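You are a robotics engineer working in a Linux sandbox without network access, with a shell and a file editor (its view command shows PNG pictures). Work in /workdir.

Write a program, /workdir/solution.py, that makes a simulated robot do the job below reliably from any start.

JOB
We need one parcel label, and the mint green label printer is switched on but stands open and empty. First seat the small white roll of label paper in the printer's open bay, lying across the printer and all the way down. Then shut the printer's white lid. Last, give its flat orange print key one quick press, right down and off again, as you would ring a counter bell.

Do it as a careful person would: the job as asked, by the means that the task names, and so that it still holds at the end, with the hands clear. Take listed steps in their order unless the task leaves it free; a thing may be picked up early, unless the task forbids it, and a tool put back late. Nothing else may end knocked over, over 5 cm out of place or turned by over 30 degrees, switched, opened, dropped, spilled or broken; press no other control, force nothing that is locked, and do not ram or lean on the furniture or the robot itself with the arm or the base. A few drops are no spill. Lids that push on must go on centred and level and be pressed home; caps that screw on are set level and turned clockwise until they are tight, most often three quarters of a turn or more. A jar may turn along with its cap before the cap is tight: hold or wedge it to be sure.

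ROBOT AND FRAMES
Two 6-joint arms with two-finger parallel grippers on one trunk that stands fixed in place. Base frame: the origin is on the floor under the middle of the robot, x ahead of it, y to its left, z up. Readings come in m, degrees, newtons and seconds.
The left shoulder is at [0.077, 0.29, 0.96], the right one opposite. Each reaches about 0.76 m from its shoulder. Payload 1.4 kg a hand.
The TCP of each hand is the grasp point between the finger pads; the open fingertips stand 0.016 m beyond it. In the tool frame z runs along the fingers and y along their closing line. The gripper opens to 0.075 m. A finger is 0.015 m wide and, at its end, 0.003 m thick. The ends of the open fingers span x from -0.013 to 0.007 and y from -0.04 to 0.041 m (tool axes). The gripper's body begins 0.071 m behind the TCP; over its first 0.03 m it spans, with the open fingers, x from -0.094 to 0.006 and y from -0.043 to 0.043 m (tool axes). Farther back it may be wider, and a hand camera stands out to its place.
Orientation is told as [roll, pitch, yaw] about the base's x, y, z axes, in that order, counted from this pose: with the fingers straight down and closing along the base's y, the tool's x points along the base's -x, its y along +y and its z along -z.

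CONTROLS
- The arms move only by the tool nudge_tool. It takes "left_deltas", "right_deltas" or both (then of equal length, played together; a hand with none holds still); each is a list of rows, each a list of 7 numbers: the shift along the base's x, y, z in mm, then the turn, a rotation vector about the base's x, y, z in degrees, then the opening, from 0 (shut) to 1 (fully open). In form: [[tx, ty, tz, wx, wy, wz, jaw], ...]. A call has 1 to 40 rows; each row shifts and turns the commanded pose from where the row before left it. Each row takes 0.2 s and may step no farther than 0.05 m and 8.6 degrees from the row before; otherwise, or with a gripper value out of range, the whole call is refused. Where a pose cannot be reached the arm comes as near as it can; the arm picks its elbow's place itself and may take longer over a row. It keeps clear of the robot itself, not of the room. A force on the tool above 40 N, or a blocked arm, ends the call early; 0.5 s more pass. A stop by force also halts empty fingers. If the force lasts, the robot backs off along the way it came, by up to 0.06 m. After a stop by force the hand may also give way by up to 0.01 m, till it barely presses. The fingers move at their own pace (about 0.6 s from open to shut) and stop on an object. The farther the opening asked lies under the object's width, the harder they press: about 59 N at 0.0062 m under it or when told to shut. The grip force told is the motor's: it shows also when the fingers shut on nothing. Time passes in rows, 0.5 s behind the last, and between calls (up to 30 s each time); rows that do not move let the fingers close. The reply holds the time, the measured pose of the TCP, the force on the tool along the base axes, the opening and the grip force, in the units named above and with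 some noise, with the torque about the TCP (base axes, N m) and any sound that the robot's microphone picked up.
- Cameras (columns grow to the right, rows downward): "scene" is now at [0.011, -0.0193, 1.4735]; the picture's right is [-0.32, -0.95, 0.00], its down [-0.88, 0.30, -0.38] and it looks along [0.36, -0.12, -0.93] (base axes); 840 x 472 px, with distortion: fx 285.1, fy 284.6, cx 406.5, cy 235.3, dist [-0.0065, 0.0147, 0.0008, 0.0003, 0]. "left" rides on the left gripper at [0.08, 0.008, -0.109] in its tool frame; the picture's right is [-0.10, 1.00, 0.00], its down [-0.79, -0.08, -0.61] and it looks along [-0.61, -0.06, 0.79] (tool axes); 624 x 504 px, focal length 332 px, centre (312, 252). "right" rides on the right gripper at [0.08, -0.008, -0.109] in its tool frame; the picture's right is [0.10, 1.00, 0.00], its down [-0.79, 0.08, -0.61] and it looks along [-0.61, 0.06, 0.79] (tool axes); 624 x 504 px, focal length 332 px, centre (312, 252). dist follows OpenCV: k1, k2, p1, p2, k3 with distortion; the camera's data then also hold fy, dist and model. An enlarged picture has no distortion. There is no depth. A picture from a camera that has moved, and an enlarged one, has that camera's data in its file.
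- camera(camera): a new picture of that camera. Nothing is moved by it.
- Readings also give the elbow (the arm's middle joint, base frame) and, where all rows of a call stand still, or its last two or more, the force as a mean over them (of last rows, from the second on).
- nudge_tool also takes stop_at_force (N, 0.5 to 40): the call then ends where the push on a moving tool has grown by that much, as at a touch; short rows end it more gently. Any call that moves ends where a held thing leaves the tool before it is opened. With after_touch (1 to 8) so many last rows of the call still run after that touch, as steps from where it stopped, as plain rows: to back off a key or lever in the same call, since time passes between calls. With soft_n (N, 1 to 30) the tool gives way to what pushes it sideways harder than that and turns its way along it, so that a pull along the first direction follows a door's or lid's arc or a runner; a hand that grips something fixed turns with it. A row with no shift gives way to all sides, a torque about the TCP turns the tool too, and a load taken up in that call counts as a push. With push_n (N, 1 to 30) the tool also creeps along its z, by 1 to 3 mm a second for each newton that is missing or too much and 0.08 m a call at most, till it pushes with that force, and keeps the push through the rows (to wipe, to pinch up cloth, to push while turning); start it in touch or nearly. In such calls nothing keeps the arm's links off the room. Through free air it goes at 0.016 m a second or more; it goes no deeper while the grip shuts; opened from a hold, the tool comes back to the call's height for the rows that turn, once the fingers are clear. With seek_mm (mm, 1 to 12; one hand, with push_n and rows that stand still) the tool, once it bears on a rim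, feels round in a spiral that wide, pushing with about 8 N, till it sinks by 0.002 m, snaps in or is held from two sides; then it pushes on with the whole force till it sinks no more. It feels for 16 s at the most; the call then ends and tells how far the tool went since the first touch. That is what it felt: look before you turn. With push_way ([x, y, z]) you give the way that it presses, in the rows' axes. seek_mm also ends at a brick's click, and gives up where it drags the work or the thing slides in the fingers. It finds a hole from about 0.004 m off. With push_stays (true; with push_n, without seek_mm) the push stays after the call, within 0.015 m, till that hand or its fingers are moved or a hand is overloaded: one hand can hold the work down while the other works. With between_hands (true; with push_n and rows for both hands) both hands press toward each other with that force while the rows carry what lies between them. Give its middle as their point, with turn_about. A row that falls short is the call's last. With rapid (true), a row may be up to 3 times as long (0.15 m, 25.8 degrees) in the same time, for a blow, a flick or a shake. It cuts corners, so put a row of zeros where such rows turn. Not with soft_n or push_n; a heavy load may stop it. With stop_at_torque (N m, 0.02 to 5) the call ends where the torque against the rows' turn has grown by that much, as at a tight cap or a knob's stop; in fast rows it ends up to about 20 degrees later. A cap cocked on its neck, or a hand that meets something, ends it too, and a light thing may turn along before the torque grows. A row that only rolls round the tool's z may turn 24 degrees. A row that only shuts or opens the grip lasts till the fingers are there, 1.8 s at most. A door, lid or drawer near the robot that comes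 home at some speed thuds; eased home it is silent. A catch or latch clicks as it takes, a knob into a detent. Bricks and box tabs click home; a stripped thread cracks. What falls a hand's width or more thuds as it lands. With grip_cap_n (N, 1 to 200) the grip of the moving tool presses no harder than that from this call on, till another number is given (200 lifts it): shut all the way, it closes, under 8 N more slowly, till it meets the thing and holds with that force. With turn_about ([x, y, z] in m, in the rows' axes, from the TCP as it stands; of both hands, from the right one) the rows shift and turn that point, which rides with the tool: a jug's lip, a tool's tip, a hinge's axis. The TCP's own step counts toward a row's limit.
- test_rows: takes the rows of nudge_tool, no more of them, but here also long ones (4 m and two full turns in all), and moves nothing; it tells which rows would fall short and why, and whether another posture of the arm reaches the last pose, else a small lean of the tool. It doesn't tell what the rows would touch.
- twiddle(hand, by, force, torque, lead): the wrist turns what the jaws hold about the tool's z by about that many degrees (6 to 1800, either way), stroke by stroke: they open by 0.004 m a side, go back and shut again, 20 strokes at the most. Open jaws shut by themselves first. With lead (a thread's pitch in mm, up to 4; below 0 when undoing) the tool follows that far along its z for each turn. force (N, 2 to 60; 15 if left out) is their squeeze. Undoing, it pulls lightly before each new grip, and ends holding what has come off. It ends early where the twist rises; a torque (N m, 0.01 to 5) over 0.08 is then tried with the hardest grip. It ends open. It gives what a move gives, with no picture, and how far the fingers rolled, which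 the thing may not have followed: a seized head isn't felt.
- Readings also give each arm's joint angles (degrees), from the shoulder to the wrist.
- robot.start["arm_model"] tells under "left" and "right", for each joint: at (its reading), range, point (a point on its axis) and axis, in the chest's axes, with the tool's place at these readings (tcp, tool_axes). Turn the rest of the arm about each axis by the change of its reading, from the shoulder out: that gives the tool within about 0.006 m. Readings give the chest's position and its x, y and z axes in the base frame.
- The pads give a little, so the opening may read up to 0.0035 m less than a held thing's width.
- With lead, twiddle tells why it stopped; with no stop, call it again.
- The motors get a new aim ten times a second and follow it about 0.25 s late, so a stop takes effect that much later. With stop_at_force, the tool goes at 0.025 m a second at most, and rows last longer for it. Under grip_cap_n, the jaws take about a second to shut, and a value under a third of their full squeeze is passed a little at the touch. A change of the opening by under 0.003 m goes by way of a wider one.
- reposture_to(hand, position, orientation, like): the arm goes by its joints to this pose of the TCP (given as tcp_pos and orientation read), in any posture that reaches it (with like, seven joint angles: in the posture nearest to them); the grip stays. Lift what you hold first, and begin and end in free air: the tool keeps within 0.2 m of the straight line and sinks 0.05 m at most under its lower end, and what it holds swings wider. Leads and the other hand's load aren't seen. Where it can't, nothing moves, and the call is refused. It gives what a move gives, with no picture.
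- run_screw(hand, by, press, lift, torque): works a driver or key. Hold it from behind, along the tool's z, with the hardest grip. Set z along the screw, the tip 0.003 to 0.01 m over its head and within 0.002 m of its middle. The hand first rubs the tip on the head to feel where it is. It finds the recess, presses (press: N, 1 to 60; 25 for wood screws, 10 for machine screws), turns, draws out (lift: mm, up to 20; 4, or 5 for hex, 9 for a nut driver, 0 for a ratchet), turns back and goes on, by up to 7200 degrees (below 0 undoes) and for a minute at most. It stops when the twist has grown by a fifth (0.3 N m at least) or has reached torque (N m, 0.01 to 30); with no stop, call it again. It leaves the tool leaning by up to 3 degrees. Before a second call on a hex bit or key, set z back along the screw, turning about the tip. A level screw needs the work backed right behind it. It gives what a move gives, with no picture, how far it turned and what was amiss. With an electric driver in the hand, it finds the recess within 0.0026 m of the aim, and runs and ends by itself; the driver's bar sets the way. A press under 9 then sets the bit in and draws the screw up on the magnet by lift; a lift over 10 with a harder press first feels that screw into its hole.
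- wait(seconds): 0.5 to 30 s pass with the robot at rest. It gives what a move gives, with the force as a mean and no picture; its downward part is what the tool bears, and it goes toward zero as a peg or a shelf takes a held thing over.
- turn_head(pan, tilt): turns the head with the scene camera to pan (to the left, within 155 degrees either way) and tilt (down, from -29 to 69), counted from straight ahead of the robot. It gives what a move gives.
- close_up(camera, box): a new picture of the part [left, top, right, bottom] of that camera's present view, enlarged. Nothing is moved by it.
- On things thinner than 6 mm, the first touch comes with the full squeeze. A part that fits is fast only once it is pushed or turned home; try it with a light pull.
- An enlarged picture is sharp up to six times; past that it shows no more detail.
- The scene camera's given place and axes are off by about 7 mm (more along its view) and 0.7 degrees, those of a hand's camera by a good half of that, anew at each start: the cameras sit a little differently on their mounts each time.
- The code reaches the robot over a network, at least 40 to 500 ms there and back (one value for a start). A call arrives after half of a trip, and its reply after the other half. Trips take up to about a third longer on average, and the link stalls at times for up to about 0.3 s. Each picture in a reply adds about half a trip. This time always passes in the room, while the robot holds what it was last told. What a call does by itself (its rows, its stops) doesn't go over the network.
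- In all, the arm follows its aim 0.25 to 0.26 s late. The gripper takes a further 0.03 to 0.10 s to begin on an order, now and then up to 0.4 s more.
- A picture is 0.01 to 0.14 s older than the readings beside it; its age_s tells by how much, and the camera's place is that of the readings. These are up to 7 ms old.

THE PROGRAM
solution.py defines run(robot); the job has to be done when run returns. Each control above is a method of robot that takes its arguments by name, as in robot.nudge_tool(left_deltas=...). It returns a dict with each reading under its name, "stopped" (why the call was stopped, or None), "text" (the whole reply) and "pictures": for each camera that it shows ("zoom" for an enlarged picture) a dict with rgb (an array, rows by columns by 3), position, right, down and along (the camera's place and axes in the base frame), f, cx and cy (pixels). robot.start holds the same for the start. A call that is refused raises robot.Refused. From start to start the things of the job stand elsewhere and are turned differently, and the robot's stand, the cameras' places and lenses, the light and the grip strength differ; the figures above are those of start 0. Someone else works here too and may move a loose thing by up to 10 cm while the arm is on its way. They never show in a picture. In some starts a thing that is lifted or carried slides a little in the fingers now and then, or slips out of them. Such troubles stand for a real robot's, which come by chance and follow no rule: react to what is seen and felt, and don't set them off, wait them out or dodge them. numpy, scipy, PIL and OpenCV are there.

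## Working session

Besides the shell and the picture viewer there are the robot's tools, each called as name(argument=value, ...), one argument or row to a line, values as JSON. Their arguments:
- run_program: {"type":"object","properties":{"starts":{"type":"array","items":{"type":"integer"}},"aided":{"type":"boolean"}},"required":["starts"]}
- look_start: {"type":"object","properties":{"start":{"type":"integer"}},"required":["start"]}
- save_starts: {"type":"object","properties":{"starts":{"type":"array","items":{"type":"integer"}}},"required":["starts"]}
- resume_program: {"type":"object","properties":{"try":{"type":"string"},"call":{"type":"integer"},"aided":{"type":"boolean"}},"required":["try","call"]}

Start 0 reads:
time_s: 0.0
left_tcp_pos: [0.3062, 0.1334, 0.9854]
left_orientation: [0.1, -0.4, -0.2]
left_ft_force: [0.4, 0.3, 0.6]
left_torque: [0.0, -0.03, 0.0]
left_opening: 0.075
left_finger_force: 0.0
left_joint angles: [30.0, 13.5, 0.0, 88.2, 78.0, 90.2, 29.8]
left_elbow: [0.1324, 0.2583, 1.2176]
right_tcp_pos: [0.2612, -0.4664, 0.9834]
right_orientation: [-0.7, 0.2, -0.1]
right_ft_force: [0.5, 0.4, 0.6]
right_torque: [-0.02, -0.02, 0.01]
right_opening: 0.0749
right_finger_force: 0.1
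right_joint angles: [-33.8, 5.0, 0.0, 98.6, 76.1, 90.7, -33.7]
right_elbow: [0.0948, -0.3207, 1.222]
chest position: [0.0001, 0.0, 0.96]
chest axes: [[1.0, -0.0002, 0.0], [0.0002, 1.0, 0.0], [0.0, 0.0, 1.0]]
head pan, tilt: [-18.7, 67.9]
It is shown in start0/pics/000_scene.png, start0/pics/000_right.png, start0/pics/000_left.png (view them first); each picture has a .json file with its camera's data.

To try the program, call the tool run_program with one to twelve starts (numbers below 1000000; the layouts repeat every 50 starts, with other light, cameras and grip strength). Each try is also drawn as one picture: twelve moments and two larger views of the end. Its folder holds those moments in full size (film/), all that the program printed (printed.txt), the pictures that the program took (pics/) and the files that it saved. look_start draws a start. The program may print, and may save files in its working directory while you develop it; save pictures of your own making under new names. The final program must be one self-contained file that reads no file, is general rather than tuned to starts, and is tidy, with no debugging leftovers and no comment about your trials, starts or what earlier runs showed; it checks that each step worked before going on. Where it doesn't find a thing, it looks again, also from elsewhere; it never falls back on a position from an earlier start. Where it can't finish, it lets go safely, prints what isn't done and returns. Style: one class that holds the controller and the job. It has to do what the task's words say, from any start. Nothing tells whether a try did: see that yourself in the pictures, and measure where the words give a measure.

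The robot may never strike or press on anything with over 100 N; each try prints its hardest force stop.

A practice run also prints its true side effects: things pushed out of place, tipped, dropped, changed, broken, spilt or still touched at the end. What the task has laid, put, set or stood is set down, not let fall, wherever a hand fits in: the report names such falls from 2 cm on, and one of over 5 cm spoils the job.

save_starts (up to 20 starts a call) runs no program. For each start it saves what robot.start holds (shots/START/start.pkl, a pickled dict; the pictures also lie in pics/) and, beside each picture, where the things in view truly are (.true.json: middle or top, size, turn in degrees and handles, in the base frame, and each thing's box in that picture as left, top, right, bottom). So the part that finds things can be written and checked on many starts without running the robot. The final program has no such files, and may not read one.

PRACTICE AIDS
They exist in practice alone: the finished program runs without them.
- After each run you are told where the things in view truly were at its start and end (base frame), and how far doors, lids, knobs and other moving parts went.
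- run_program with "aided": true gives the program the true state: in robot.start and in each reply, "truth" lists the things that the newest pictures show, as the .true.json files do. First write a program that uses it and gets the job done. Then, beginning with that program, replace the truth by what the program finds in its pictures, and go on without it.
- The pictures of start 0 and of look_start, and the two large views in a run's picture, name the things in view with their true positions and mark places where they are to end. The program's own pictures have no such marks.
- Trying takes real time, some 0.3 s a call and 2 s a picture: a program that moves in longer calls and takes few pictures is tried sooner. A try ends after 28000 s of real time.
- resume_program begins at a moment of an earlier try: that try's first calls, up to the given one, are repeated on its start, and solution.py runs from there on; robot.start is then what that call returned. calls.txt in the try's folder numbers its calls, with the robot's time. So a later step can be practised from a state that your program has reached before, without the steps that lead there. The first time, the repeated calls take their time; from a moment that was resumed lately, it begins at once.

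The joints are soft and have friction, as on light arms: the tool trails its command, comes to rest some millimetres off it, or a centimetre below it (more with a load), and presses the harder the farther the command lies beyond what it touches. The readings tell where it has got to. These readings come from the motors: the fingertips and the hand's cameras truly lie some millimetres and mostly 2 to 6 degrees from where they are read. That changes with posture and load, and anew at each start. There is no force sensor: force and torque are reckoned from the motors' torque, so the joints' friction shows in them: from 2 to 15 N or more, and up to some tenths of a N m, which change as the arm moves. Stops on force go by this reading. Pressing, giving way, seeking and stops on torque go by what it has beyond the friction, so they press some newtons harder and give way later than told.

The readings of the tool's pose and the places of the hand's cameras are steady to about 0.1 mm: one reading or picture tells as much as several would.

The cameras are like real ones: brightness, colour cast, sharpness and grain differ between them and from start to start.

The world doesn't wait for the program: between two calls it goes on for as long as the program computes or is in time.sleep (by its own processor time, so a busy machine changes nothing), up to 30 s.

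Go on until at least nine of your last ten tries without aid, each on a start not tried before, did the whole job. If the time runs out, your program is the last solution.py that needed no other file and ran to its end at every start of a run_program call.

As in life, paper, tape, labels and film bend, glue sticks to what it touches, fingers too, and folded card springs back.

```bash
cd /workdir; ls -laR . | head -50; cat start0/pics/*.json; nproc; python3 -V; pip list 2>/dev/null
```

```text
.:
total 16
drwxr-xr-x  4 agent agent 4096 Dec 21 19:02 .
drwxr-xr-x 22 root  root  4096 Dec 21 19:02 ..
drwxr-xr-x  2 agent agent 4096 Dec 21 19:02 pics
drwxr-xr-x  3 agent agent 4096 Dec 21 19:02 start0

./pics:
total 8
drwxr-xr-x 2 agent agent 4096 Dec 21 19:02 .
drwxr-xr-x 4 agent agent 4096 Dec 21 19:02 ..

./start0:
total 12
drwxr-xr-x 3 agent agent 4096 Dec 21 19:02 .
drwxr-xr-x 4 agent agent 4096 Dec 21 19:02 ..
drwxr-xr-x 2 agent agent 4096 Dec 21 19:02 pics

./start0/pics:
total 1288
drwxr-xr-x 2 agent agent   4096 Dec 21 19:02 .
drwxr-xr-x 3 agent agent   4096 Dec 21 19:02 ..
-rw-r--r-- 1 agent agent    199 Jan  1  1970 000_left.json
-rw-r--r-- 1 agent agent 389790 Jan  1  1970 000_left.png
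-rw-r--r-- 1 agent agent    199 Jan  1  1970 000_right.json
-rw-r--r-- 1 agent agent 362160 Jan  1  1970 000_right.png
-rw-r--r-- 1 agent agent    276 Jan  1  1970 000_scene.json
-rw-r--r-- 1 agent agent 539615 Jan  1  1970 000_scene.png
{"position": [0.2255, 0.1416, 1.0943], "right": [0.1015, 0.9948, 0.0013], "down": [0.7826, -0.0806, 0.6174], "along": [0.6143, -0.0617, -0.7866], "f": 332.3, "cx": 312.0, "cy": 252.0, "age_s": 0.069}{"position": [0.1821, -0.4735, 1.0943], "right": [-0.0965, 0.9953, -0.0119], "down": [0.7887, 0.0837, 0.6091], "along": [0.6072, 0.0493, -0.793], "f": 332.3, "cx": 312.0, "cy": 252.0, "age_s": 0.069}{"position": [0.011, -0.0193, 1.4735], "right": [-0.3202, -0.9473, 0.0], "down": [-0.8775, 0.2966, -0.377], "along": [0.3571, -0.1207, -0.9262], "f": 285.1, "cx": 406.5, "cy": 235.3, "fy": 284.6, "dist": [-0.0065, 0.0147, 0.0008, 0.0003, 0], "model": "radial", "age_s": 0.063}2
Python 3.13.15
```

View /workdir/start0/pics/000_scene.png

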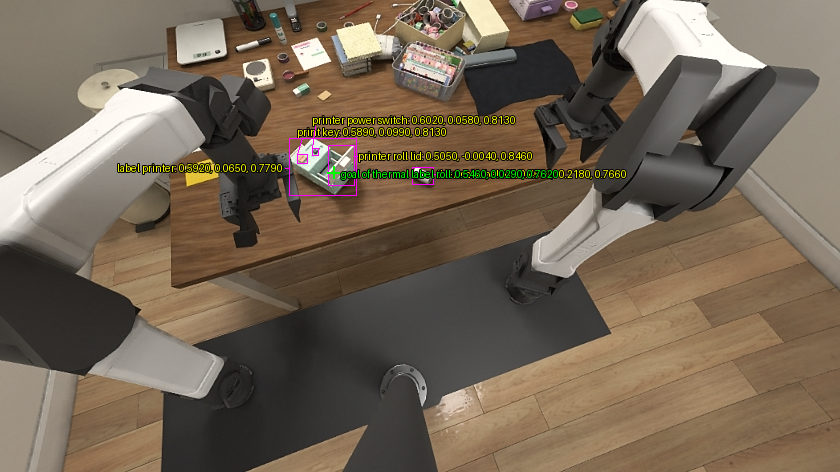

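View /workdir/start0/pics/000_right.png

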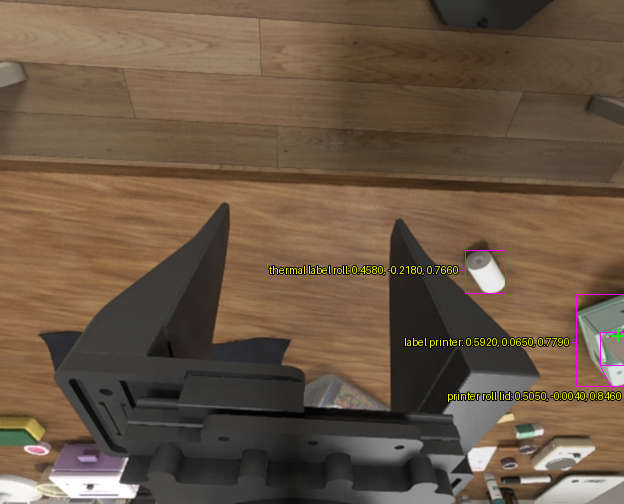

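View /workdir/start0/pics/000_left.png

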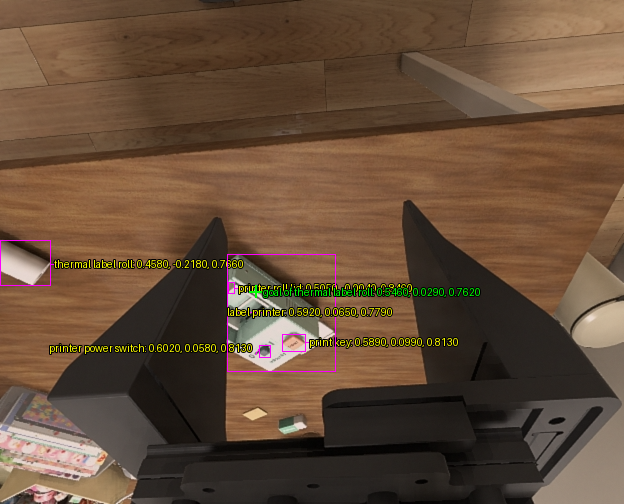

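save_starts(
  starts=[0,1,2,3,4,5,6,7,8,9,10,11,12,13,14,15,16,17,18,19],
)

```text
shots/0: start.pkl, pics/000_scene.true.json, pics/000_right.true.json, pics/000_left.true.json
shots/1: start.pkl, pics/000_scene.true.json, pics/000_right.true.json, pics/000_left.true.json
shots/2: start.pkl, pics/000_scene.true.json, pics/000_right.true.json, pics/000_left.true.json
shots/3: start.pkl, pics/000_scene.true.json, pics/000_right.true.json, pics/000_left.true.json
shots/4: start.pkl, pics/000_scene.true.json, pics/000_right.true.json, pics/000_left.true.json
shots/5: start.pkl, pics/000_scene.true.json, pics/000_right.true.json, pics/000_left.true.json
shots/6: start.pkl, pics/000_scene.true.json, pics/000_right.true.json, pics/000_left.true.json
shots/7: start.pkl, pics/000_scene.true.json, pics/000_right.true.json, pics/000_left.true.json
shots/8: start.pkl, pics/000_scene.true.json, pics/000_right.true.json, pics/000_left.true.json
shots/9: start.pkl, pics/000_scene.true.json, pics/000_right.true.json, pics/000_left.true.json
shots/10: start.pkl, pics/000_scene.true.json, pics/000_right.true.json, pics/000_left.true.json
shots/11: start.pkl, pics/000_scene.true.json, pics/000_right.true.json, pics/000_left.true.json
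shots/12: start.pkl, pics/000_scene.true.json, pics/000_right.true.json, pics/000_left.true.json
shots/13: start.pkl, pics/000_scene.true.json, pics/000_right.true.json, pics/000_left.true.json
shots/14: start.pkl, pics/000_scene.true.json, pics/000_right.true.json, pics/000_left.true.json
shots/15: start.pkl, pics/000_scene.true.json, pics/000_right.true.json, pics/000_left.true.json
shots/16: start.pkl, pics/000_scene.true.json, pics/000_right.true.json, pics/000_left.true.json
shots/17: start.pkl, pics/000_scene.true.json, pics/000_right.true.json, pics/000_left.true.json
shots/18: start.pkl, pics/000_scene.true.json, pics/000_right.true.json, pics/000_left.true.json
shots/19: start.pkl, pics/000_scene.true.json, pics/000_right.true.json, pics/000_left.true.json
```

look_start(
  start=1,
)

```text
time_s: 0.0
left_tcp_pos: [0.2673, 0.0581, 0.9855]
left_orientation: [0.0, -0.4, -0.1]
left_ft_force: [-0.7, -0.7, 0.0]
left_torque: [0.01, -0.03, 0.0]
left_opening: 0.0751
left_finger_force: 0.1
left_joint angles: [44.0, 16.7, 0.0, 84.0, 79.0, 90.3, 43.9]
left_elbow: [0.1277, 0.2353, 1.212]
right_tcp_pos: [0.3314, -0.2126, 0.9851]
right_orientation: [0.4, -0.1, 0.0]
right_ft_force: [0.6, -0.9, 0.5]
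right_torque: [0.01, 0.02, -0.01]
right_opening: 0.075
right_finger_force: 0.1
right_joint angles: [15.3, 11.9, 0.0, 90.2, 77.7, 89.6, 15.2]
right_elbow: [0.1338, -0.2792, 1.2174]
chest position: [0.0001, -0.0001, 0.9599]
chest axes: [[1.0, -0.0002, 0.0], [0.0002, 1.0, 0.0], [0.0, 0.0, 1.0]]
head pan, tilt: [-26.0, 59.5]
pictures: runs/002_start1/pics/000_scene.png, runs/002_start1/pics/000_right.png, runs/002_start1/pics/000_left.png
```

```bash
cd /workdir; cat shots/0/pics/000_scene.true.json; echo; cat shots/0/pics/000_left.true.json; echo; python3 -c "
import pickle
s=pickle.load(open('shots/0/start.pkl','rb'))
for k,v in s.items():
    if k=='pictures':
        for c,p in v.items(): print(c,{a:(b.shape if a=='rgb' else b) for a,b in p.items()})
    else: print(k,repr(v))
"; python3 -c "
import numpy,scipy,cv2,PIL;print(numpy.__version__,scipy.__version__,cv2.__version__,PIL.__version__)
import matplotlib"; free -g
```

```text
{"time_s": 0.0, "things": [{"name": "thermal label roll", "centre": [0.458, -0.218, 0.766], "size": [0.052, 0.031, 0.031], "yaw": 41.0, "tilt": 0, "foot_top_z": [0.75, 0.781], "box": [412, 167, 433, 184]}, {"name": "printer roll bay", "top": [0.546, 0.029, 0.762], "size": [0.058, 0.06], "yaw": 129.0}, {"name": "printer roll lid", "centre": [0.505, -0.004, 0.846], "handles": [[0.488, -0.017, 0.874]], "moves": "turns", "axis": [0.62, -0.78, 0.0], "pivot": [0.512, 0.001, 0.804], "now": 105.0, "shut_open": [0.0, 105.0], "box": [328, 145, 354, 185]}, {"name": "print key", "centre": [0.589, 0.099, 0.813], "moves": "slides", "axis": [0.0, 0.0, -1.0], "now": -0.0, "shut_open": [0.0, 0.002], "box": [297, 154, 307, 163]}, {"name": "printer power switch", "centre": [0.602, 0.058, 0.813], "handles": [[0.602, 0.058, 0.813]], "moves": "slides", "axis": [-0.62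, 0.78, 0.0], "now": 0.012, "shut_open": [0.0, 0.012], "box": [312, 148, 318, 155]}, {"name": "label printer", "centre": [0.592, 0.065, 0.779], "size": [0.1, 0.203, 0.058], "yaw": 129.0, "tilt": 0, "foot_top_z": [0.75, 0.808], "box": [289, 138, 356, 195]}]}
{"time_s": 0.0, "things": [{"name": "thermal label roll", "centre": [0.458, -0.218, 0.766], "size": [0.052, 0.031, 0.031], "yaw": 41.0, "tilt": 0, "foot_top_z": [0.75, 0.781], "box": [0, 240, 50, 285]}, {"name": "printer roll bay", "top": [0.546, 0.029, 0.762], "size": [0.058, 0.06], "yaw": 129.0}, {"name": "printer roll lid", "centre": [0.505, -0.004, 0.846], "handles": [[0.488, -0.017, 0.874]], "moves": "turns", "axis": [0.62, -0.78, 0.0], "pivot": [0.512, 0.001, 0.804], "now": 105.0, "shut_open": [0.0, 105.0], "box": [228, 282, 234, 293]}, {"name": "print key", "centre": [0.589, 0.099, 0.813], "moves": "slides", "axis": [0.0, 0.0, -1.0], "now": -0.0, "shut_open": [0.0, 0.002], "box": [282, 334, 305, 351]}, {"name": "printer power switch", "centre": [0.602, 0.058, 0.813], "handles": [[0.602, 0.058, 0.813]], "moves": "slides", "axis": [-0.62, 0.78, 0.0], "now": 0.012, "shut_open": [0.0, 0.012], "box": [259, 345, 270, 357]}, {"name": "label printer", "centre": [0.592, 0.065, 0.779], "size": [0.1, 0.203, 0.058], "yaw": 129.0, "tilt": 0, "foot_top_z": [0.75, 0.808], "box": [227, 254, 335, 371]}]}
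stopped None
text 'time_s: 0.0\nleft_tcp_pos: [0.3062, 0.1334, 0.9854]\nleft_orientation: [0.1, -0.4, -0.2]\nleft_ft_force: [0.4, 0.3, 0.6]\nleft_torque: [0.0, -0.03, 0.0]\nleft_opening: 0.075\nleft_finger_force: 0.0\nleft_joint angles: [30.0, 13.5, 0.0, 88.2, 78.0, 90.2, 29.8]\nleft_elbow: [0.1324, 0.2583, 1.2176]\nright_tcp_pos: [0.2612, -0.4664, 0.9834]\nright_orientation: [-0.7, 0.2, -0.1]\nright_ft_force: [0.5, 0.4, 0.6]\nright_torque: [-0.02, -0.02, 0.01]\nright_opening: 0.0749\nright_finger_force: 0.1\nright_joint angles: [-33.8, 5.0, 0.0, 98.6, 76.1, 90.7, -33.7]\nright_elbow: [0.0948, -0.3207, 1.222]\nchest position: [0.0001, 0.0, 0.96]\nchest axes: [[1.0, -0.0002, 0.0], [0.0002, 1.0, 0.0], [0.0, 0.0, 1.0]]\nhead pan, tilt: [-18.7, 67.9]'
time_s 0.0
left_tcp_pos [0.3062, 0.1334, 0.9854]
left_orientation [0.1, -0.4, -0.2]
left_ft_force [0.4, 0.3, 0.6]
left_torque [0.0, -0.03, 0.0]
left_opening 0.075
left_finger_force 0.0
left_joint angles [30.0, 13.5, 0.0, 88.2, 78.0, 90.2, 29.8]
left_elbow [0.1324, 0.2583, 1.2176]
right_tcp_pos [0.2612, -0.4664, 0.9834]
right_orientation [-0.7, 0.2, -0.1]
right_ft_force [0.5, 0.4, 0.6]
right_torque [-0.02, -0.02, 0.01]
right_opening 0.0749
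right_finger_force 0.1
right_joint angles [-33.8, 5.0, 0.0, 98.6, 76.1, 90.7, -33.7]
right_elbow [0.0948, -0.3207, 1.222]
chest position [0.0001, 0.0, 0.96]
chest axes [[1.0, -0.0002, 0.0], [0.0002, 1.0, 0.0], [0.0, 0.0, 1.0]]
head pan, tilt [-18.7, 67.9]
scene {'position': array([ 0.011 , -0.0193,  1.4735]), 'right': array([-0.3202, -0.9473,  0.    ]), 'down': array([-0.8775,  0.2966, -0.377 ]), 'along': array([ 0.3571, -0.1207, -0.9262]), 'f': 285.1, 'cx': 406.5, 'cy': 235.3, 'fy': 284.6, 'dist': array([-0.0065,  0.0147,  0.0008,  0.0003,  0.    ]), 'model': 'radial', 'age_s': 0.063, 'rgb': (472, 840, 3)}
right {'position': array([ 0.1821, -0.4735,  1.0943]), 'right': array([-0.0965,  0.9953, -0.0119]), 'down': array([0.7887, 0.0837, 0.6091]), 'along': array([ 0.6072,  0.0493, -0.793 ]), 'f': 332.3, 'cx': 312.0, 'cy': 252.0, 'age_s': 0.069, 'rgb': (504, 624, 3)}
left {'position': array([0.2255, 0.1416, 1.0943]), 'right': array([0.1015, 0.9948, 0.0013]), 'down': array([ 0.7826, -0.0806,  0.6174]), 'along': array([ 0.6143, -0.0617, -0.7866]), 'f': 332.3, 'cx': 312.0, 'cy': 252.0, 'age_s': 0.069, 'rgb': (504, 624, 3)}
arm_model {'left': {'at': [29.99, 13.47, 0.0, 88.19, 78.04, 90.24, 29.76], 'range': [[-148.0, 173.0], [-88.0, 118.0], [0.0, 0.0], [2.0, 175.0], [-88.0, 88.0], [2.0, 178.0], [-118.0, 118.0]], 'point': [[0.06, 0.3, -0.0409], [0.0773, 0.29, 0.0], [0.0773, 0.29, 0.0], [0.1306, 0.2593, 0.2567], [0.3489, 0.1333, 0.266], [0.3834, 0.1133, 0.1922], [0.3495, 0.1331, 0.1567]], 'axis': [[0.0, 0.0, -1.0], [0.4998, 0.8661, 0.0], [0.0, 0.0, 0.0], [0.4998, 0.8661, 0.0], [0.4998, 0.8661, 0.0], [0.8661, -0.4998, 0.0053], [-0.0067, -0.0009, 1.0]], 'slides': [False, False, False, False, False, False, False], 'tcp': [0.3063, 0.1334, 0.0254], 'tool_axes': [[-1.0, 0.0041, -0.0067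], [0.004, 1.0, 0.0009], [0.0067, 0.0009, -1.0]]}, 'right': {'at': [-33.76, 5.0, 0.0, 98.61, 76.13, 90.66, -33.7], 'range': [[-148.0, 173.0], [-88.0, 118.0], [0.0, 0.0], [2.0, 175.0], [-88.0, 88.0], [2.0, 178.0], [-118.0, 118.0]], 'point': [[0.06, -0.3, -0.0409], [0.0766, -0.3111, 0.0], [0.0766, -0.3111, 0.0], [0.0958, -0.3239, 0.263], [0.3055, -0.4641, 0.2636], [0.3386, -0.4862, 0.1898], [0.3057, -0.4647, 0.1544]], 'axis': [[0.0, 0.0, 1.0], [0.5557, 0.8314, 0.0], [0.0, 0.0, 0.0], [0.5557, 0.8314, 0.0], [0.5557, 0.8314, 0.0], [-0.8314, 0.5557, -0.0045], [-0.0027, -0.0121, -0.9999]], 'slides': [False, False, False, False, False, False, False], 'tcp': [0.2613, -0.4662, 0.0235], 'tool_axes': [[-1.0, 0.0011, 0.0027], [0.0011, 0.9999, -0.0121], [-0.0027, -0.0121, -0.9999]]}}
2.3.5 1.16.1 4.12.0 12.3.0
               total        used        free      shared  buff/cache   available
Mem:               3           0           3           0           0           3
Swap:              0           0           0Traceback (most recent call last):
  File "<string>", line 3, in <module>
    import matplotlib
ModuleNotFoundError: No module named 'matplotlib'
```

save_starts(
  starts=[20,21,22,23,24,25,26,27,28,29,30,31,32,33,34,35,36,37,38,39],
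)

```text
shots/20: start.pkl, pics/000_scene.true.json, pics/000_right.true.json, pics/000_left.true.json
shots/21: start.pkl, pics/000_scene.true.json, pics/000_right.true.json, pics/000_left.true.json
shots/22: start.pkl, pics/000_scene.true.json, pics/000_right.true.json, pics/000_left.true.json
shots/23: start.pkl, pics/000_scene.true.json, pics/000_right.true.json, pics/000_left.true.json
shots/24: start.pkl, pics/000_scene.true.json, pics/000_right.true.json, pics/000_left.true.json
shots/25: start.pkl, pics/000_scene.true.json, pics/000_right.true.json, pics/000_left.true.json
shots/26: start.pkl, pics/000_scene.true.json, pics/000_right.true.json, pics/000_left.true.json
shots/27: start.pkl, pics/000_scene.true.json, pics/000_right.true.json, pics/000_left.true.json
shots/28: start.pkl, pics/000_scene.true.json, pics/000_right.true.json, pics/000_left.true.json
shots/29: start.pkl, pics/000_scene.true.json, pics/000_right.true.json, pics/000_left.true.json
shots/30: start.pkl, pics/000_scene.true.json, pics/000_right.true.json, pics/000_left.true.json
shots/31: start.pkl, pics/000_scene.true.json, pics/000_right.true.json, pics/000_left.true.json
shots/32: start.pkl, pics/000_scene.true.json, pics/000_right.true.json, pics/000_left.true.json
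shots/33: start.pkl, pics/000_scene.true.json, pics/000_right.true.json, pics/000_left.true.json
shots/34: start.pkl, pics/000_scene.true.json, pics/000_right.true.json, pics/000_left.true.json
shots/35: start.pkl, pics/000_scene.true.json, pics/000_right.true.json, pics/000_left.true.json
shots/36: start.pkl, pics/000_scene.true.json, pics/000_right.true.json, pics/000_left.true.json
shots/37: start.pkl, pics/000_scene.true.json, pics/000_right.true.json, pics/000_left.true.json
shots/38: start.pkl, pics/000_scene.true.json, pics/000_right.true.json, pics/000_left.true.json
shots/39: start.pkl, pics/000_scene.true.json, pics/000_right.true.json, pics/000_left.true.json
```

View /workdir/runs/002_start1/pics/000_scene.png

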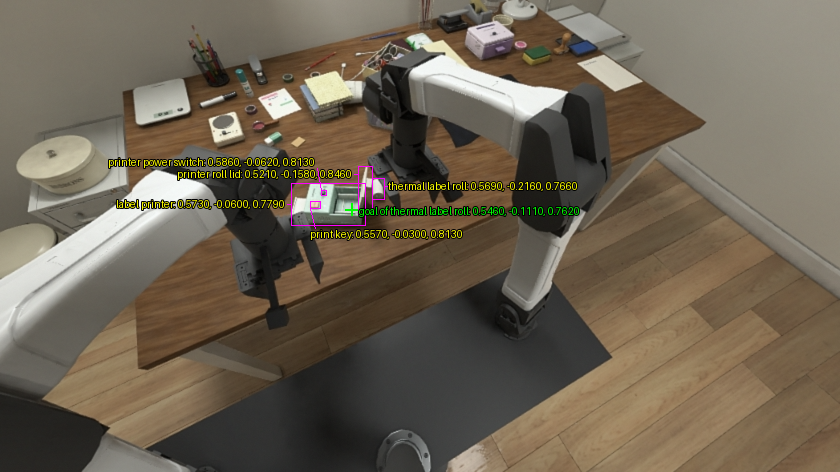

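```bash
cd /workdir; cat > tab.py <<'E'
import json,pickle,numpy as np
for s in range(40):
    T={}
    for c in ['left','right','scene']:
        for t in json.load(open(f'shots/{s}/pics/000_{c}.true.json'))['things']: T[t['name']]=t
    st=pickle.load(open(f'shots/{s}/start.pkl','rb'))
    r=T.get('thermal label roll',{});b=T.get('printer roll bay',{});l=T.get('printer roll lid',{});k=T.get('print key',{});p=T.get('label printer',{});w=T.get('printer power switch',{})
    print(s,'roll',r.get('centre'),r.get('size'),r.get('yaw'),r.get('tilt'),'bay',b.get('top'),b.get('size'),b.get('yaw'),'pr',p.get('size'),p.get('foot_top_z'),'lid',l.get('now'),st['head pan, tilt'], [n for n in T if n not in ('thermal label roll','printer roll bay','printer roll lid','print key','label printer','printer power switch')])
    if b and k and l:
        o=np.array(b['top']);v=np.array(p['centre'])-o;a=np.radians(b['yaw']-90);u=np.array([np.cos(a),np.sin(a),0])
        if u@v<0:u=-u
        R=np.array([u,np.cross([0,0,1],u),[0,0,1]])
        f=lambda x:np.round(R@(np.array(x)-o)*1000).astype(int).tolist()
        print('     head',round(np.degrees(np.arctan2(u[1],u[0]))),'key',f(k['centre']),'sw',f(w['centre']) if w else None,'piv',f(l['pivot']),'hand',f(l['handles'][0]),'lidc',f(l['centre']),'pc',f(p['centre']),'roll',f(r['centre']) if r else None)
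E
python3 tab.py
```

```text
0 roll [0.458, -0.218, 0.766] [0.052, 0.031, 0.031] 41.0 0 bay [0.546, 0.029, 0.762] [0.058, 0.06] 129.0 pr [0.1, 0.203, 0.058] [0.75, 0.808] lid 105.0 [-18.7, 67.9] []
     head 39 key [77, 27, 51] sw [62, -13, 51] piv [-44, 0, 42] hand [-74, 1, 112] lidc [-53, 0, 84] pc [58, -1, 17] roll [-224, -137, 4]
1 roll [0.569, -0.216, 0.766] [0.052, 0.031, 0.031] -20.0 0 bay [0.546, -0.111, 0.762] [0.058, 0.06] 152.0 pr [0.1, 0.203, 0.058] [0.75, 0.808] lid 105.0 [-26.0, 59.5] []
     head 62 key [77, 28, 51] sw [62, -12, 51] piv [-44, 0, 42] hand [-75, 0, 112] lidc [-53, 0, 84] pc [58, 0, 17] roll [-82, -70, 4]
2 roll [0.566, -0.119, 0.766] [0.052, 0.031, 0.031] 143.0 0 bay [0.53, 0.044, 0.762] [0.058, 0.06] 107.0 pr [0.1, 0.203, 0.058] [0.75, 0.808] lid 105.0 [26.1, 60.1] []
     head 17 key [77, 28, 51] sw [62, -13, 51] piv [-44, 0, 42] hand [-73, -1, 112] lidc [-52, -1, 84] pc [59, 0, 17] roll [-13, -166, 4]
3 roll [0.598, -0.131, 0.766] [0.052, 0.031, 0.031] 145.0 0 bay [0.53, 0.095, 0.762] [0.058, 0.06] 26.0 pr [0.1, 0.203, 0.058] [0.75, 0.808] lid 105.0 [-12.2, 51.9] []
     head -64 key [78, 28, 51] sw [62, -12, 51] piv [-43, 0, 42] hand [-73, 0, 112] lidc [-53, 0, 84] pc [59, 0, 17] roll [233, -38, 4]
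4 roll [0.408, -0.094, 0.766] [0.052, 0.031, 0.031] 9.0 0 bay None None None pr [0.1, 0.203, 0.058] [0.75, 0.808] lid 105.0 [28.4, 68.5] []
5 roll [0.548, -0.271, 0.766] [0.052, 0.031, 0.031] 86.0 0 bay [0.615, -0.003, 0.762] [0.058, 0.06] 6.0 pr [0.1, 0.203, 0.058] [0.75, 0.808] lid 105.0 [-27.1, 50.6] []
     head -84 key [77, 27, 51] sw [62, -13, 51] piv [-44, 1, 42] hand [-73, 1, 112] lidc [-52, 0, 84] pc [58, 0, 17] roll [260, -95, 4]
6 roll [0.38, -0.166, 0.766] [0.052, 0.031, 0.031] 90.0 0 bay [0.525, 0.128, 0.762] [0.058, 0.06] 11.0 pr [0.1, 0.203, 0.058] [0.75, 0.808] lid 105.0 [13.5, 56.2] ['index card']
     head -79 key [77, 28, 51] sw [62, -12, 51] piv [-45, 1, 42] hand [-74, 0, 112] lidc [-53, 0, 84] pc [58, 0, 17] roll [261, -198, 4]
7 roll [0.482, -0.315, 0.766] [0.052, 0.031, 0.031] -159.0 0 bay [0.499, 0.018, 0.762] [0.058, 0.06] 34.0 pr [0.1, 0.203, 0.058] [0.75, 0.808] lid 105.0 [-24.8, 66.9] []
     head -56 key [77, 28, 51] sw [62, -12, 51] piv [-44, 1, 42] hand [-74, 1, 112] lidc [-54, 1, 84] pc [58, 1, 17] roll [267, -200, 4]
8 roll [0.358, -0.039, 0.766] [0.052, 0.031, 0.031] -33.0 0 bay [0.459, 0.142, 0.762] [0.058, 0.06] -141.0 pr [0.1, 0.203, 0.058] [0.75, 0.808] lid 105.0 [8.1, 53.9] ['index card']
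     head 129 key [77, 27, 51] sw [62, -13, 51] piv [-44, 0, 42] hand [-74, 1, 112] lidc [-53, 0, 84] pc [59, 0, 17] roll [-77, 192, 4]
9 roll [0.486, -0.279, 0.766] [0.052, 0.031, 0.031] 141.0 0 bay None None None pr [0.1, 0.203, 0.058] [0.75, 0.808] lid 105.0 [-17.0, 48.9] []
10 roll [0.454, -0.162, 0.766] [0.052, 0.031, 0.031] 30.0 0 bay [0.397, -0.005, 0.762] [0.058, 0.06] 65.0 pr [0.1, 0.203, 0.058] [0.75, 0.808] lid 105.0 [12.5, 56.2] []
     head -25 key [78, 27, 51] sw [62, -13, 51] piv [-44, 0, 42] hand [-74, 0, 112] lidc [-53, 0, 84] pc [59, 0, 17] roll [118, -118, 4]
11 roll [0.577, -0.201, 0.766] [0.052, 0.031, 0.031] -107.0 0 bay [0.582, 0.078, 0.762] [0.058, 0.06] 9.0 pr [0.1, 0.203, 0.058] [0.75, 0.808] lid 105.0 [-12.2, 55.0] []
     head -81 key [76, 28, 51] sw [62, -12, 51] piv [-45, 0, 42] hand [-75, 1, 112] lidc [-54, 0, 84] pc [58, 0, 17] roll [275, -49, 4]
12 roll [0.523, -0.33, 0.766] [0.052, 0.031, 0.031] 10.0 0 bay [0.478, -0.09, 0.762] [0.058, 0.06] -158.0 pr [0.1, 0.203, 0.058] [0.75, 0.808] lid 105.0 [-37.6, 48.9] []
     head 112 key [77, 28, 51] sw [62, -12, 51] piv [-43, -1, 42] hand [-74, 0, 112] lidc [-53, 0, 84] pc [58, 0, 17] roll [-239, 48, 4]
13 roll [0.601, -0.145, 0.766] [0.052, 0.031, 0.031] 99.0 0 bay [0.624, 0.032, 0.762] [0.058, 0.06] -145.0 pr [0.1, 0.203, 0.058] [0.75, 0.808] lid 105.0 [9.8, 57.6] []
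     head 125 key [77, 28, 51] sw [61, -12, 51] piv [-45, 1, 42] hand [-75, 0, 112] lidc [-54, 0, 84] pc [58, 0, 17] roll [-132, 120, 4]
14 roll [0.554, -0.279, 0.766] [0.052, 0.031, 0.031] -70.0 0 bay [0.47, 0.047, 0.762] [0.058, 0.06] -165.0 pr [0.1, 0.203, 0.058] [0.75, 0.808] lid 105.0 [-0.5, 62.1] []
     head 105 key [77, 28, 51] sw [62, -12, 51] piv [-45, 0, 42] hand [-74, 0, 112] lidc [-53, 0, 84] pc [59, 0, 17] roll [-337, 3, 4]
15 roll [0.498, -0.255, 0.766] [0.052, 0.031, 0.031] -46.0 0 bay [0.481, 0.153, 0.762] [0.058, 0.06] 141.0 pr [0.1, 0.203, 0.058] [0.75, 0.808] lid 105.0 [8.3, 50.9] []
     head 51 key [77, 27, 51] sw [62, -12, 51] piv [-44, 0, 42] hand [-74, 1, 112] lidc [-53, 0, 84] pc [58, 0, 17] roll [-306, -270, 4]
16 roll [0.563, -0.182, 0.766] [0.052, 0.031, 0.031] -177.0 0 bay [0.5, -0.047, 0.762] [0.058, 0.06] -173.0 pr [0.1, 0.203, 0.058] [0.75, 0.808] lid 105.0 [4.8, 56.5] []
     head 97 key [77, 29, 51] sw [62, -12, 51] piv [-43, -1, 42] hand [-74, -1, 112] lidc [-52, -1, 84] pc [58, 0, 17] roll [-142, -46, 4]
17 roll [0.502, -0.056, 0.766] [0.052, 0.031, 0.031] -98.0 0 bay [0.499, 0.189, 0.762] [0.058, 0.06] 19.0 pr [0.1, 0.203, 0.058] [0.75, 0.808] lid 105.0 [-3.5, 54.5] []
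     head -71 key [76, 28, 51] sw [62, -12, 51] piv [-45, -1, 42] hand [-74, -1, 112] lidc [-53, -1, 84] pc [58, 0, 17] roll [233, -77, 4]
18 roll [0.509, -0.171, 0.766] [0.052, 0.031, 0.031] 83.0 0 bay [0.478, 0.083, 0.762] [0.058, 0.06] -35.0 pr [0.1, 0.203, 0.058] [0.75, 0.808] lid 105.0 [22.1, 48.4] []
     head -125 key [77, 28, 51] sw [62, -12, 51] piv [-44, 1, 42] hand [-75, 0, 112] lidc [-53, 1, 84] pc [58, 0, 17] roll [190, 171, 4]
19 roll [0.44, -0.199, 0.766] [0.052, 0.031, 0.031] -105.0 0 bay [0.462, 0.102, 0.762] [0.058, 0.06] 51.0 pr [0.1, 0.203, 0.058] [0.75, 0.808] lid 105.0 [-6.4, 55.2] []
     head -39 key [77, 29, 51] sw [62, -12, 51] piv [-43, 0, 42] hand [-74, -1, 112] lidc [-53, 0, 84] pc [59, 0, 17] roll [172, -248, 4]
20 roll [0.444, -0.221, 0.766] [0.052, 0.031, 0.031] 125.0 0 bay [0.492, 0.144, 0.762] [0.058, 0.06] -60.0 pr [0.1, 0.203, 0.058] [0.75, 0.808] lid 105.0 [7.9, 51.9] ['index card']
     head -150 key [77, 28, 51] sw [62, -12, 51] piv [-44, 0, 42] hand [-74, 0, 112] lidc [-53, 0, 84] pc [59, 0, 17] roll [224, 292, 4]
21 roll [0.33, -0.219, 0.766] [0.052, 0.031, 0.031] 28.0 0 bay [0.468, -0.02, 0.762] [0.058, 0.06] 73.0 pr [0.1, 0.203, 0.058] [0.75, 0.808] lid 105.0 [-31.6, 50.0] ['index card']
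     head -17 key [77, 28, 51] sw [62, -11, 51] piv [-44, 0, 42] hand [-73, 1, 112] lidc [-52, 1, 84] pc [59, 0, 17] roll [-74, -231, 4]
22 roll [0.545, -0.282, 0.766] [0.052, 0.031, 0.031] 159.0 0 bay [0.559, -0.033, 0.762] [0.058, 0.06] 140.0 pr [0.1, 0.203, 0.058] [0.75, 0.808] lid 105.0 [9.2, 67.5] []
     head 50 key [76, 29, 51] sw [61, -11, 51] piv [-44, 1, 42] hand [-75, 0, 112] lidc [-52, 0, 84] pc [58, 1, 17] roll [-200, -149, 4]
23 roll [0.447, -0.152, 0.766] [0.052, 0.031, 0.031] -67.0 0 bay [0.503, 0.071, 0.762] [0.058, 0.06] -67.0 pr [0.1, 0.203, 0.058] [0.75, 0.808] lid 105.0 [23.5, 55.9] []
     head -157 key [78, 27, 51] sw [62, -12, 51] piv [-43, 0, 42] hand [-74, 0, 112] lidc [-52, -1, 84] pc [58, -1, 17] roll [139, 183, 4]
24 roll [0.532, -0.196, 0.766] [0.052, 0.031, 0.031] 12.0 0 bay [0.604, -0.046, 0.762] [0.058, 0.06] -74.0 pr [0.1, 0.203, 0.058] [0.75, 0.808] lid 105.0 [-33.2, 45.2] []
     head -164 key [78, 28, 51] sw [62, -12, 51] piv [-44, 0, 42] hand [-74, 0, 112] lidc [-53, 1, 84] pc [58, 0, 17] roll [111, 124, 4]
25 roll [0.588, -0.148, 0.766] [0.052, 0.031, 0.031] -97.0 0 bay [0.487, 0.07, 0.762] [0.058, 0.06] 121.0 pr [0.1, 0.203, 0.058] [0.75, 0.808] lid 105.0 [20.6, 50.1] []
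     head 31 key [76, 28, 51] sw [61, -12, 51] piv [-44, 0, 42] hand [-74, 0, 112] lidc [-54, 0, 84] pc [58, 0, 17] roll [-26, -239, 4]
26 roll [0.547, -0.177, 0.766] [0.052, 0.031, 0.031] 27.0 0 bay [0.614, 0.094, 0.762] [0.058, 0.06] -27.0 pr [0.1, 0.203, 0.058] [0.75, 0.808] lid 105.0 [-12.9, 56.3] []
     head -117 key [77, 27, 51] sw [61, -13, 51] piv [-44, 0, 42] hand [-74, 0, 112] lidc [-53, 0, 84] pc [59, 0, 17] roll [272, 63, 4]
27 roll [0.41, -0.169, 0.766] [0.052, 0.031, 0.031] 17.0 0 bay [0.518, 0.202, 0.762] [0.058, 0.06] -120.0 pr [0.1, 0.203, 0.058] [0.75, 0.808] lid 105.0 [20.4, 49.4] []
     head 150 key [77, 28, 51] sw [62, -12, 51] piv [-44, 0, 42] hand [-74, 0, 112] lidc [-53, 0, 84] pc [59, 0, 17] roll [-92, 375, 4]
28 roll [0.481, -0.297, 0.766] [0.052, 0.031, 0.031] -84.0 0 bay [0.583, 0.014, 0.762] [0.058, 0.06] 21.0 pr [0.1, 0.203, 0.058] [0.75, 0.808] lid 105.0 [0.2, 40.4] []
     head -69 key [77, 27, 51] sw [61, -13, 51] piv [-44, 0, 42] hand [-74, 0, 112] lidc [-53, 0, 84] pc [59, -1, 17] roll [254, -207, 4]
29 roll [0.619, -0.164, 0.766] [0.052, 0.031, 0.031] 180.0 0 bay [0.459, 0.027, 0.762] [0.058, 0.06] 59.0 pr [0.1, 0.203, 0.058] [0.75, 0.808] lid 105.0 [-11.3, 57.9] []
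     head -31 key [76, 28, 51] sw [62, -12, 51] piv [-44, 0, 42] hand [-75, 0, 112] lidc [-54, 0, 84] pc [58, 0, 17] roll [236, -81, 4]
30 roll [0.587, -0.208, 0.766] [0.052, 0.031, 0.031] 23.0 0 bay [0.6, 0.125, 0.762] [0.058, 0.06] -154.0 pr [0.1, 0.203, 0.058] [0.75, 0.808] lid 105.0 [-7.2, 45.6] []
     head 116 key [77, 28, 51] sw [62, -11, 51] piv [-44, -1, 42] hand [-74, -1, 112] lidc [-53, -1, 84] pc [59, 0, 17] roll [-294, 158, 4]
31 roll [0.412, -0.227, 0.766] [0.052, 0.031, 0.031] -177.0 0 bay [0.546, -0.011, 0.762] [0.058, 0.06] 68.0 pr [0.1, 0.203, 0.058] [0.75, 0.808] lid 105.0 [-29.6, 58.4] []
     head -22 key [77, 28, 51] sw [62, -13, 51] piv [-43, 1, 42] hand [-74, 0, 112] lidc [-53, 0, 84] pc [59, 0, 17] roll [-43, -250, 4]
32 roll [0.454, -0.126, 0.766] [0.052, 0.031, 0.031] -158.0 0 bay [0.5, 0.113, 0.762] [0.058, 0.06] -171.0 pr [0.1, 0.203, 0.058] [0.75, 0.808] lid 105.0 [0.2, 55.9] ['index card']
     head 99 key [77, 28, 51] sw [63, -12, 51] piv [-44, 0, 42] hand [-74, 0, 112] lidc [-53, -1, 84] pc [59, 0, 17] roll [-229, 83, 4]
33 roll [0.45, -0.079, 0.766] [0.052, 0.031, 0.031] 74.0 0 bay [0.697, -0.01, 0.762] [0.058, 0.06] -71.0 pr [0.1, 0.203, 0.058] [0.75, 0.808] lid 105.0 [6.9, 45.3] []
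     head -161 key [76, 28, 51] sw [62, -12, 51] piv [-45, -1, 42] hand [-74, -1, 112] lidc [-53, -1, 84] pc [58, 0, 17] roll [256, -15, 4]
34 roll [0.498, -0.183, 0.766] [0.052, 0.031, 0.031] -157.0 0 bay None None None pr [0.1, 0.203, 0.058] [0.75, 0.808] lid 105.0 [-2.1, 47.2] []
35 roll [0.436, -0.171, 0.766] [0.052, 0.031, 0.031] -77.0 0 bay [0.468, 0.093, 0.762] [0.058, 0.06] 38.0 pr [0.1, 0.203, 0.058] [0.75, 0.808] lid 105.0 [-19.5, 62.9] []
     head -52 key [77, 29, 51] sw [62, -12, 51] piv [-44, 0, 42] hand [-73, 0, 112] lidc [-53, 1, 84] pc [58, 0, 17] roll [188, -188, 4]
36 roll [0.443, -0.025, 0.766] [0.052, 0.031, 0.031] 56.0 0 bay [0.519, 0.243, 0.762] [0.058, 0.06] -5.0 pr [0.1, 0.203, 0.058] [0.75, 0.808] lid 105.0 [2.4, 64.0] []
     head -95 key [77, 28, 51] sw [62, -12, 51] piv [-44, 0, 42] hand [-74, 0, 112] lidc [-53, -1, 84] pc [59, 0, 17] roll [274, -52, 4]
37 roll [0.492, -0.242, 0.766] [0.052, 0.031, 0.031] -92.0 0 bay [0.611, 0.097, 0.762] [0.058, 0.06] -131.0 pr [0.1, 0.203, 0.058] [0.75, 0.808] lid 105.0 [-6.0, 63.9] []
     head 139 key [76, 28, 51] sw [62, -11, 51] piv [-44, -1, 42] hand [-75, -1, 112] lidc [-53, -1, 84] pc [58, 0, 17] roll [-133, 334, 4]
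38 roll [0.442, -0.085, 0.766] [0.052, 0.031, 0.031] -118.0 0 bay None None None pr [0.1, 0.203, 0.058] [0.75, 0.808] lid 105.0 [2.0, 56.7] []
39 roll [0.417, -0.12, 0.766] [0.052, 0.031, 0.031] -89.0 0 bay [0.501, 0.194, 0.762] [0.058, 0.06] 47.0 pr [0.1, 0.203, 0.058] [0.75, 0.808] lid 105.0 [27.2, 50.9] ['index card']
     head -43 key [77, 27, 51] sw [62, -12, 51] piv [-44, 0, 42] hand [-74, 0, 112] lidc [-53, 0, 84] pc [58, -1, 17] roll [153, -287, 4]
```

```bash
cd /workdir; mkdir -p v; cat > mont.py <<'E'
import pickle,numpy as np,cv2,sys
ims=[]
for s in range(0,12):
    st=pickle.load(open(f'shots/{s}/start.pkl','rb'))
    im=st['pictures']['scene']['rgb'][:,:,::-1].copy()
    im=im[0:360,100:740].copy()
    cv2.putText(im,str(s),(5,20),0,0.7,(0,255,255),2)
    ims.append(im)
cv2.imwrite('v/m.png',np.vstack([np.hstack(ims[i:i+3]) for i in range(0,12,3)]))
E
python3 mont.py
```

```text
(no output)
```

View /workdir/v/m.png

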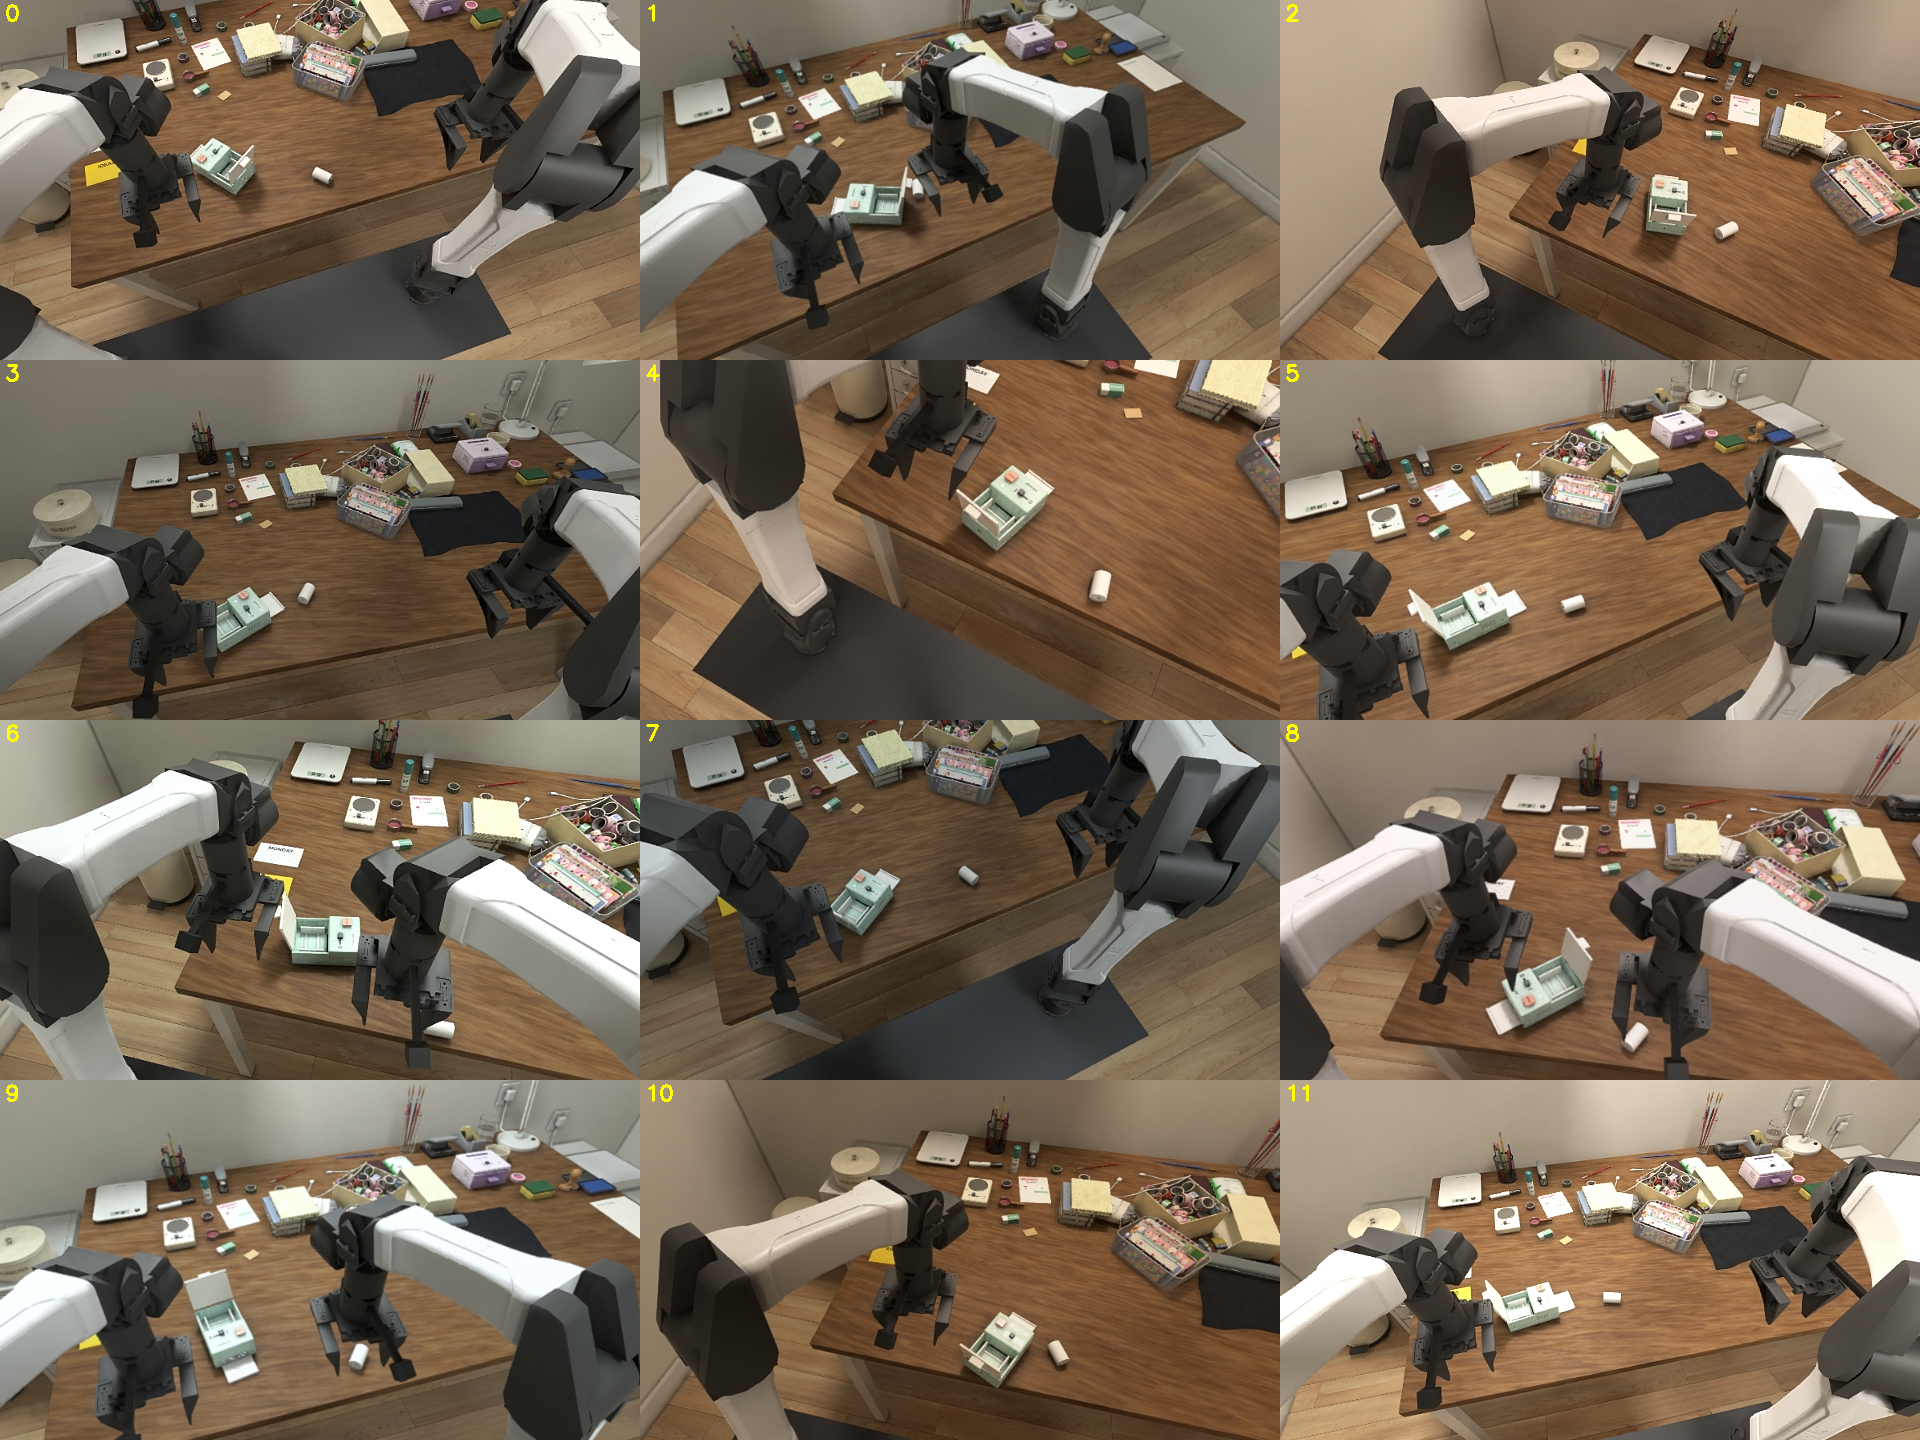

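```bash
cd /workdir; cat > solution.py <<'E'
import numpy as np, pickle
def proj(p,X):
    d=np.array(X)-p['position']
    return np.array([p['cx']+p['f']*(d@p['right'])/(d@p['along']),p['cy']+p['f']*(d@p['down'])/(d@p['along'])])
def run(robot):
    print(robot.start['truth'])
    T={t['name']:t for t in robot.start['truth']}
    s=robot.start
    L=np.array([0.25,0.42,1.0])-s['left_tcp_pos'];R=np.array([0.25,-0.45,1.0])-s['right_tcp_pos']
    n=10
    r=robot.nudge_tool(left_deltas=[list(L*1000/n)+[0,0,0,1]]*n,right_deltas=[list(R*1000/n)+[0,0,0,1]]*n)
    print(r['text'],r.keys(),r['pictures'].keys())
    r=robot.turn_head(pan=0,tilt=55)
    print(r['text'],r['pictures'].keys())
    r=robot.camera(camera='scene')
    p=r['pictures']['scene']
    for X in [T['label printer']['centre'],T['thermal label roll']['centre']]:
        u=proj(p,X)
        z=robot.close_up(camera='scene',box=[int(u[0]-60),int(u[1]-45),int(u[0]+60),int(u[1]+45)])
        print(z['text'],{k:(v.shape if k=='rgb' else v) for k,v in z['pictures']['zoom'].items()})
    b=np.array(T['printer roll bay']['top'])
    for off in [[-0.05,0,0.2],[0.02,0,0.17],[0.06,0,0.17]]:
        L=b+off-r['left_tcp_pos']
        r=robot.nudge_tool(left_deltas=[list(L*1000/n)+[0,0,0,1]]*n)
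        print(r['text'])
        robot.camera(camera='left')
        z=robot.close_up(camera='left',box=[200,100,430,360])
        print(z['text'],{k:(v.shape if k=='rgb' else v) for k,v in z['pictures']['zoom'].items()})
    p=robot.camera(camera='scene')['pictures']['scene']
    u=proj(p,r['left_tcp_pos'])
    z=robot.close_up(camera='scene',box=[int(u[0]-90),int(u[1]-90),int(u[0]+90),int(u[1]+60)])
    r=robot.nudge_tool(left_deltas=[[0,0,0,0,0,0,0]]*4)
    print(r['text'])
    robot.camera(camera='left')
E
```

```text
(no output)
```

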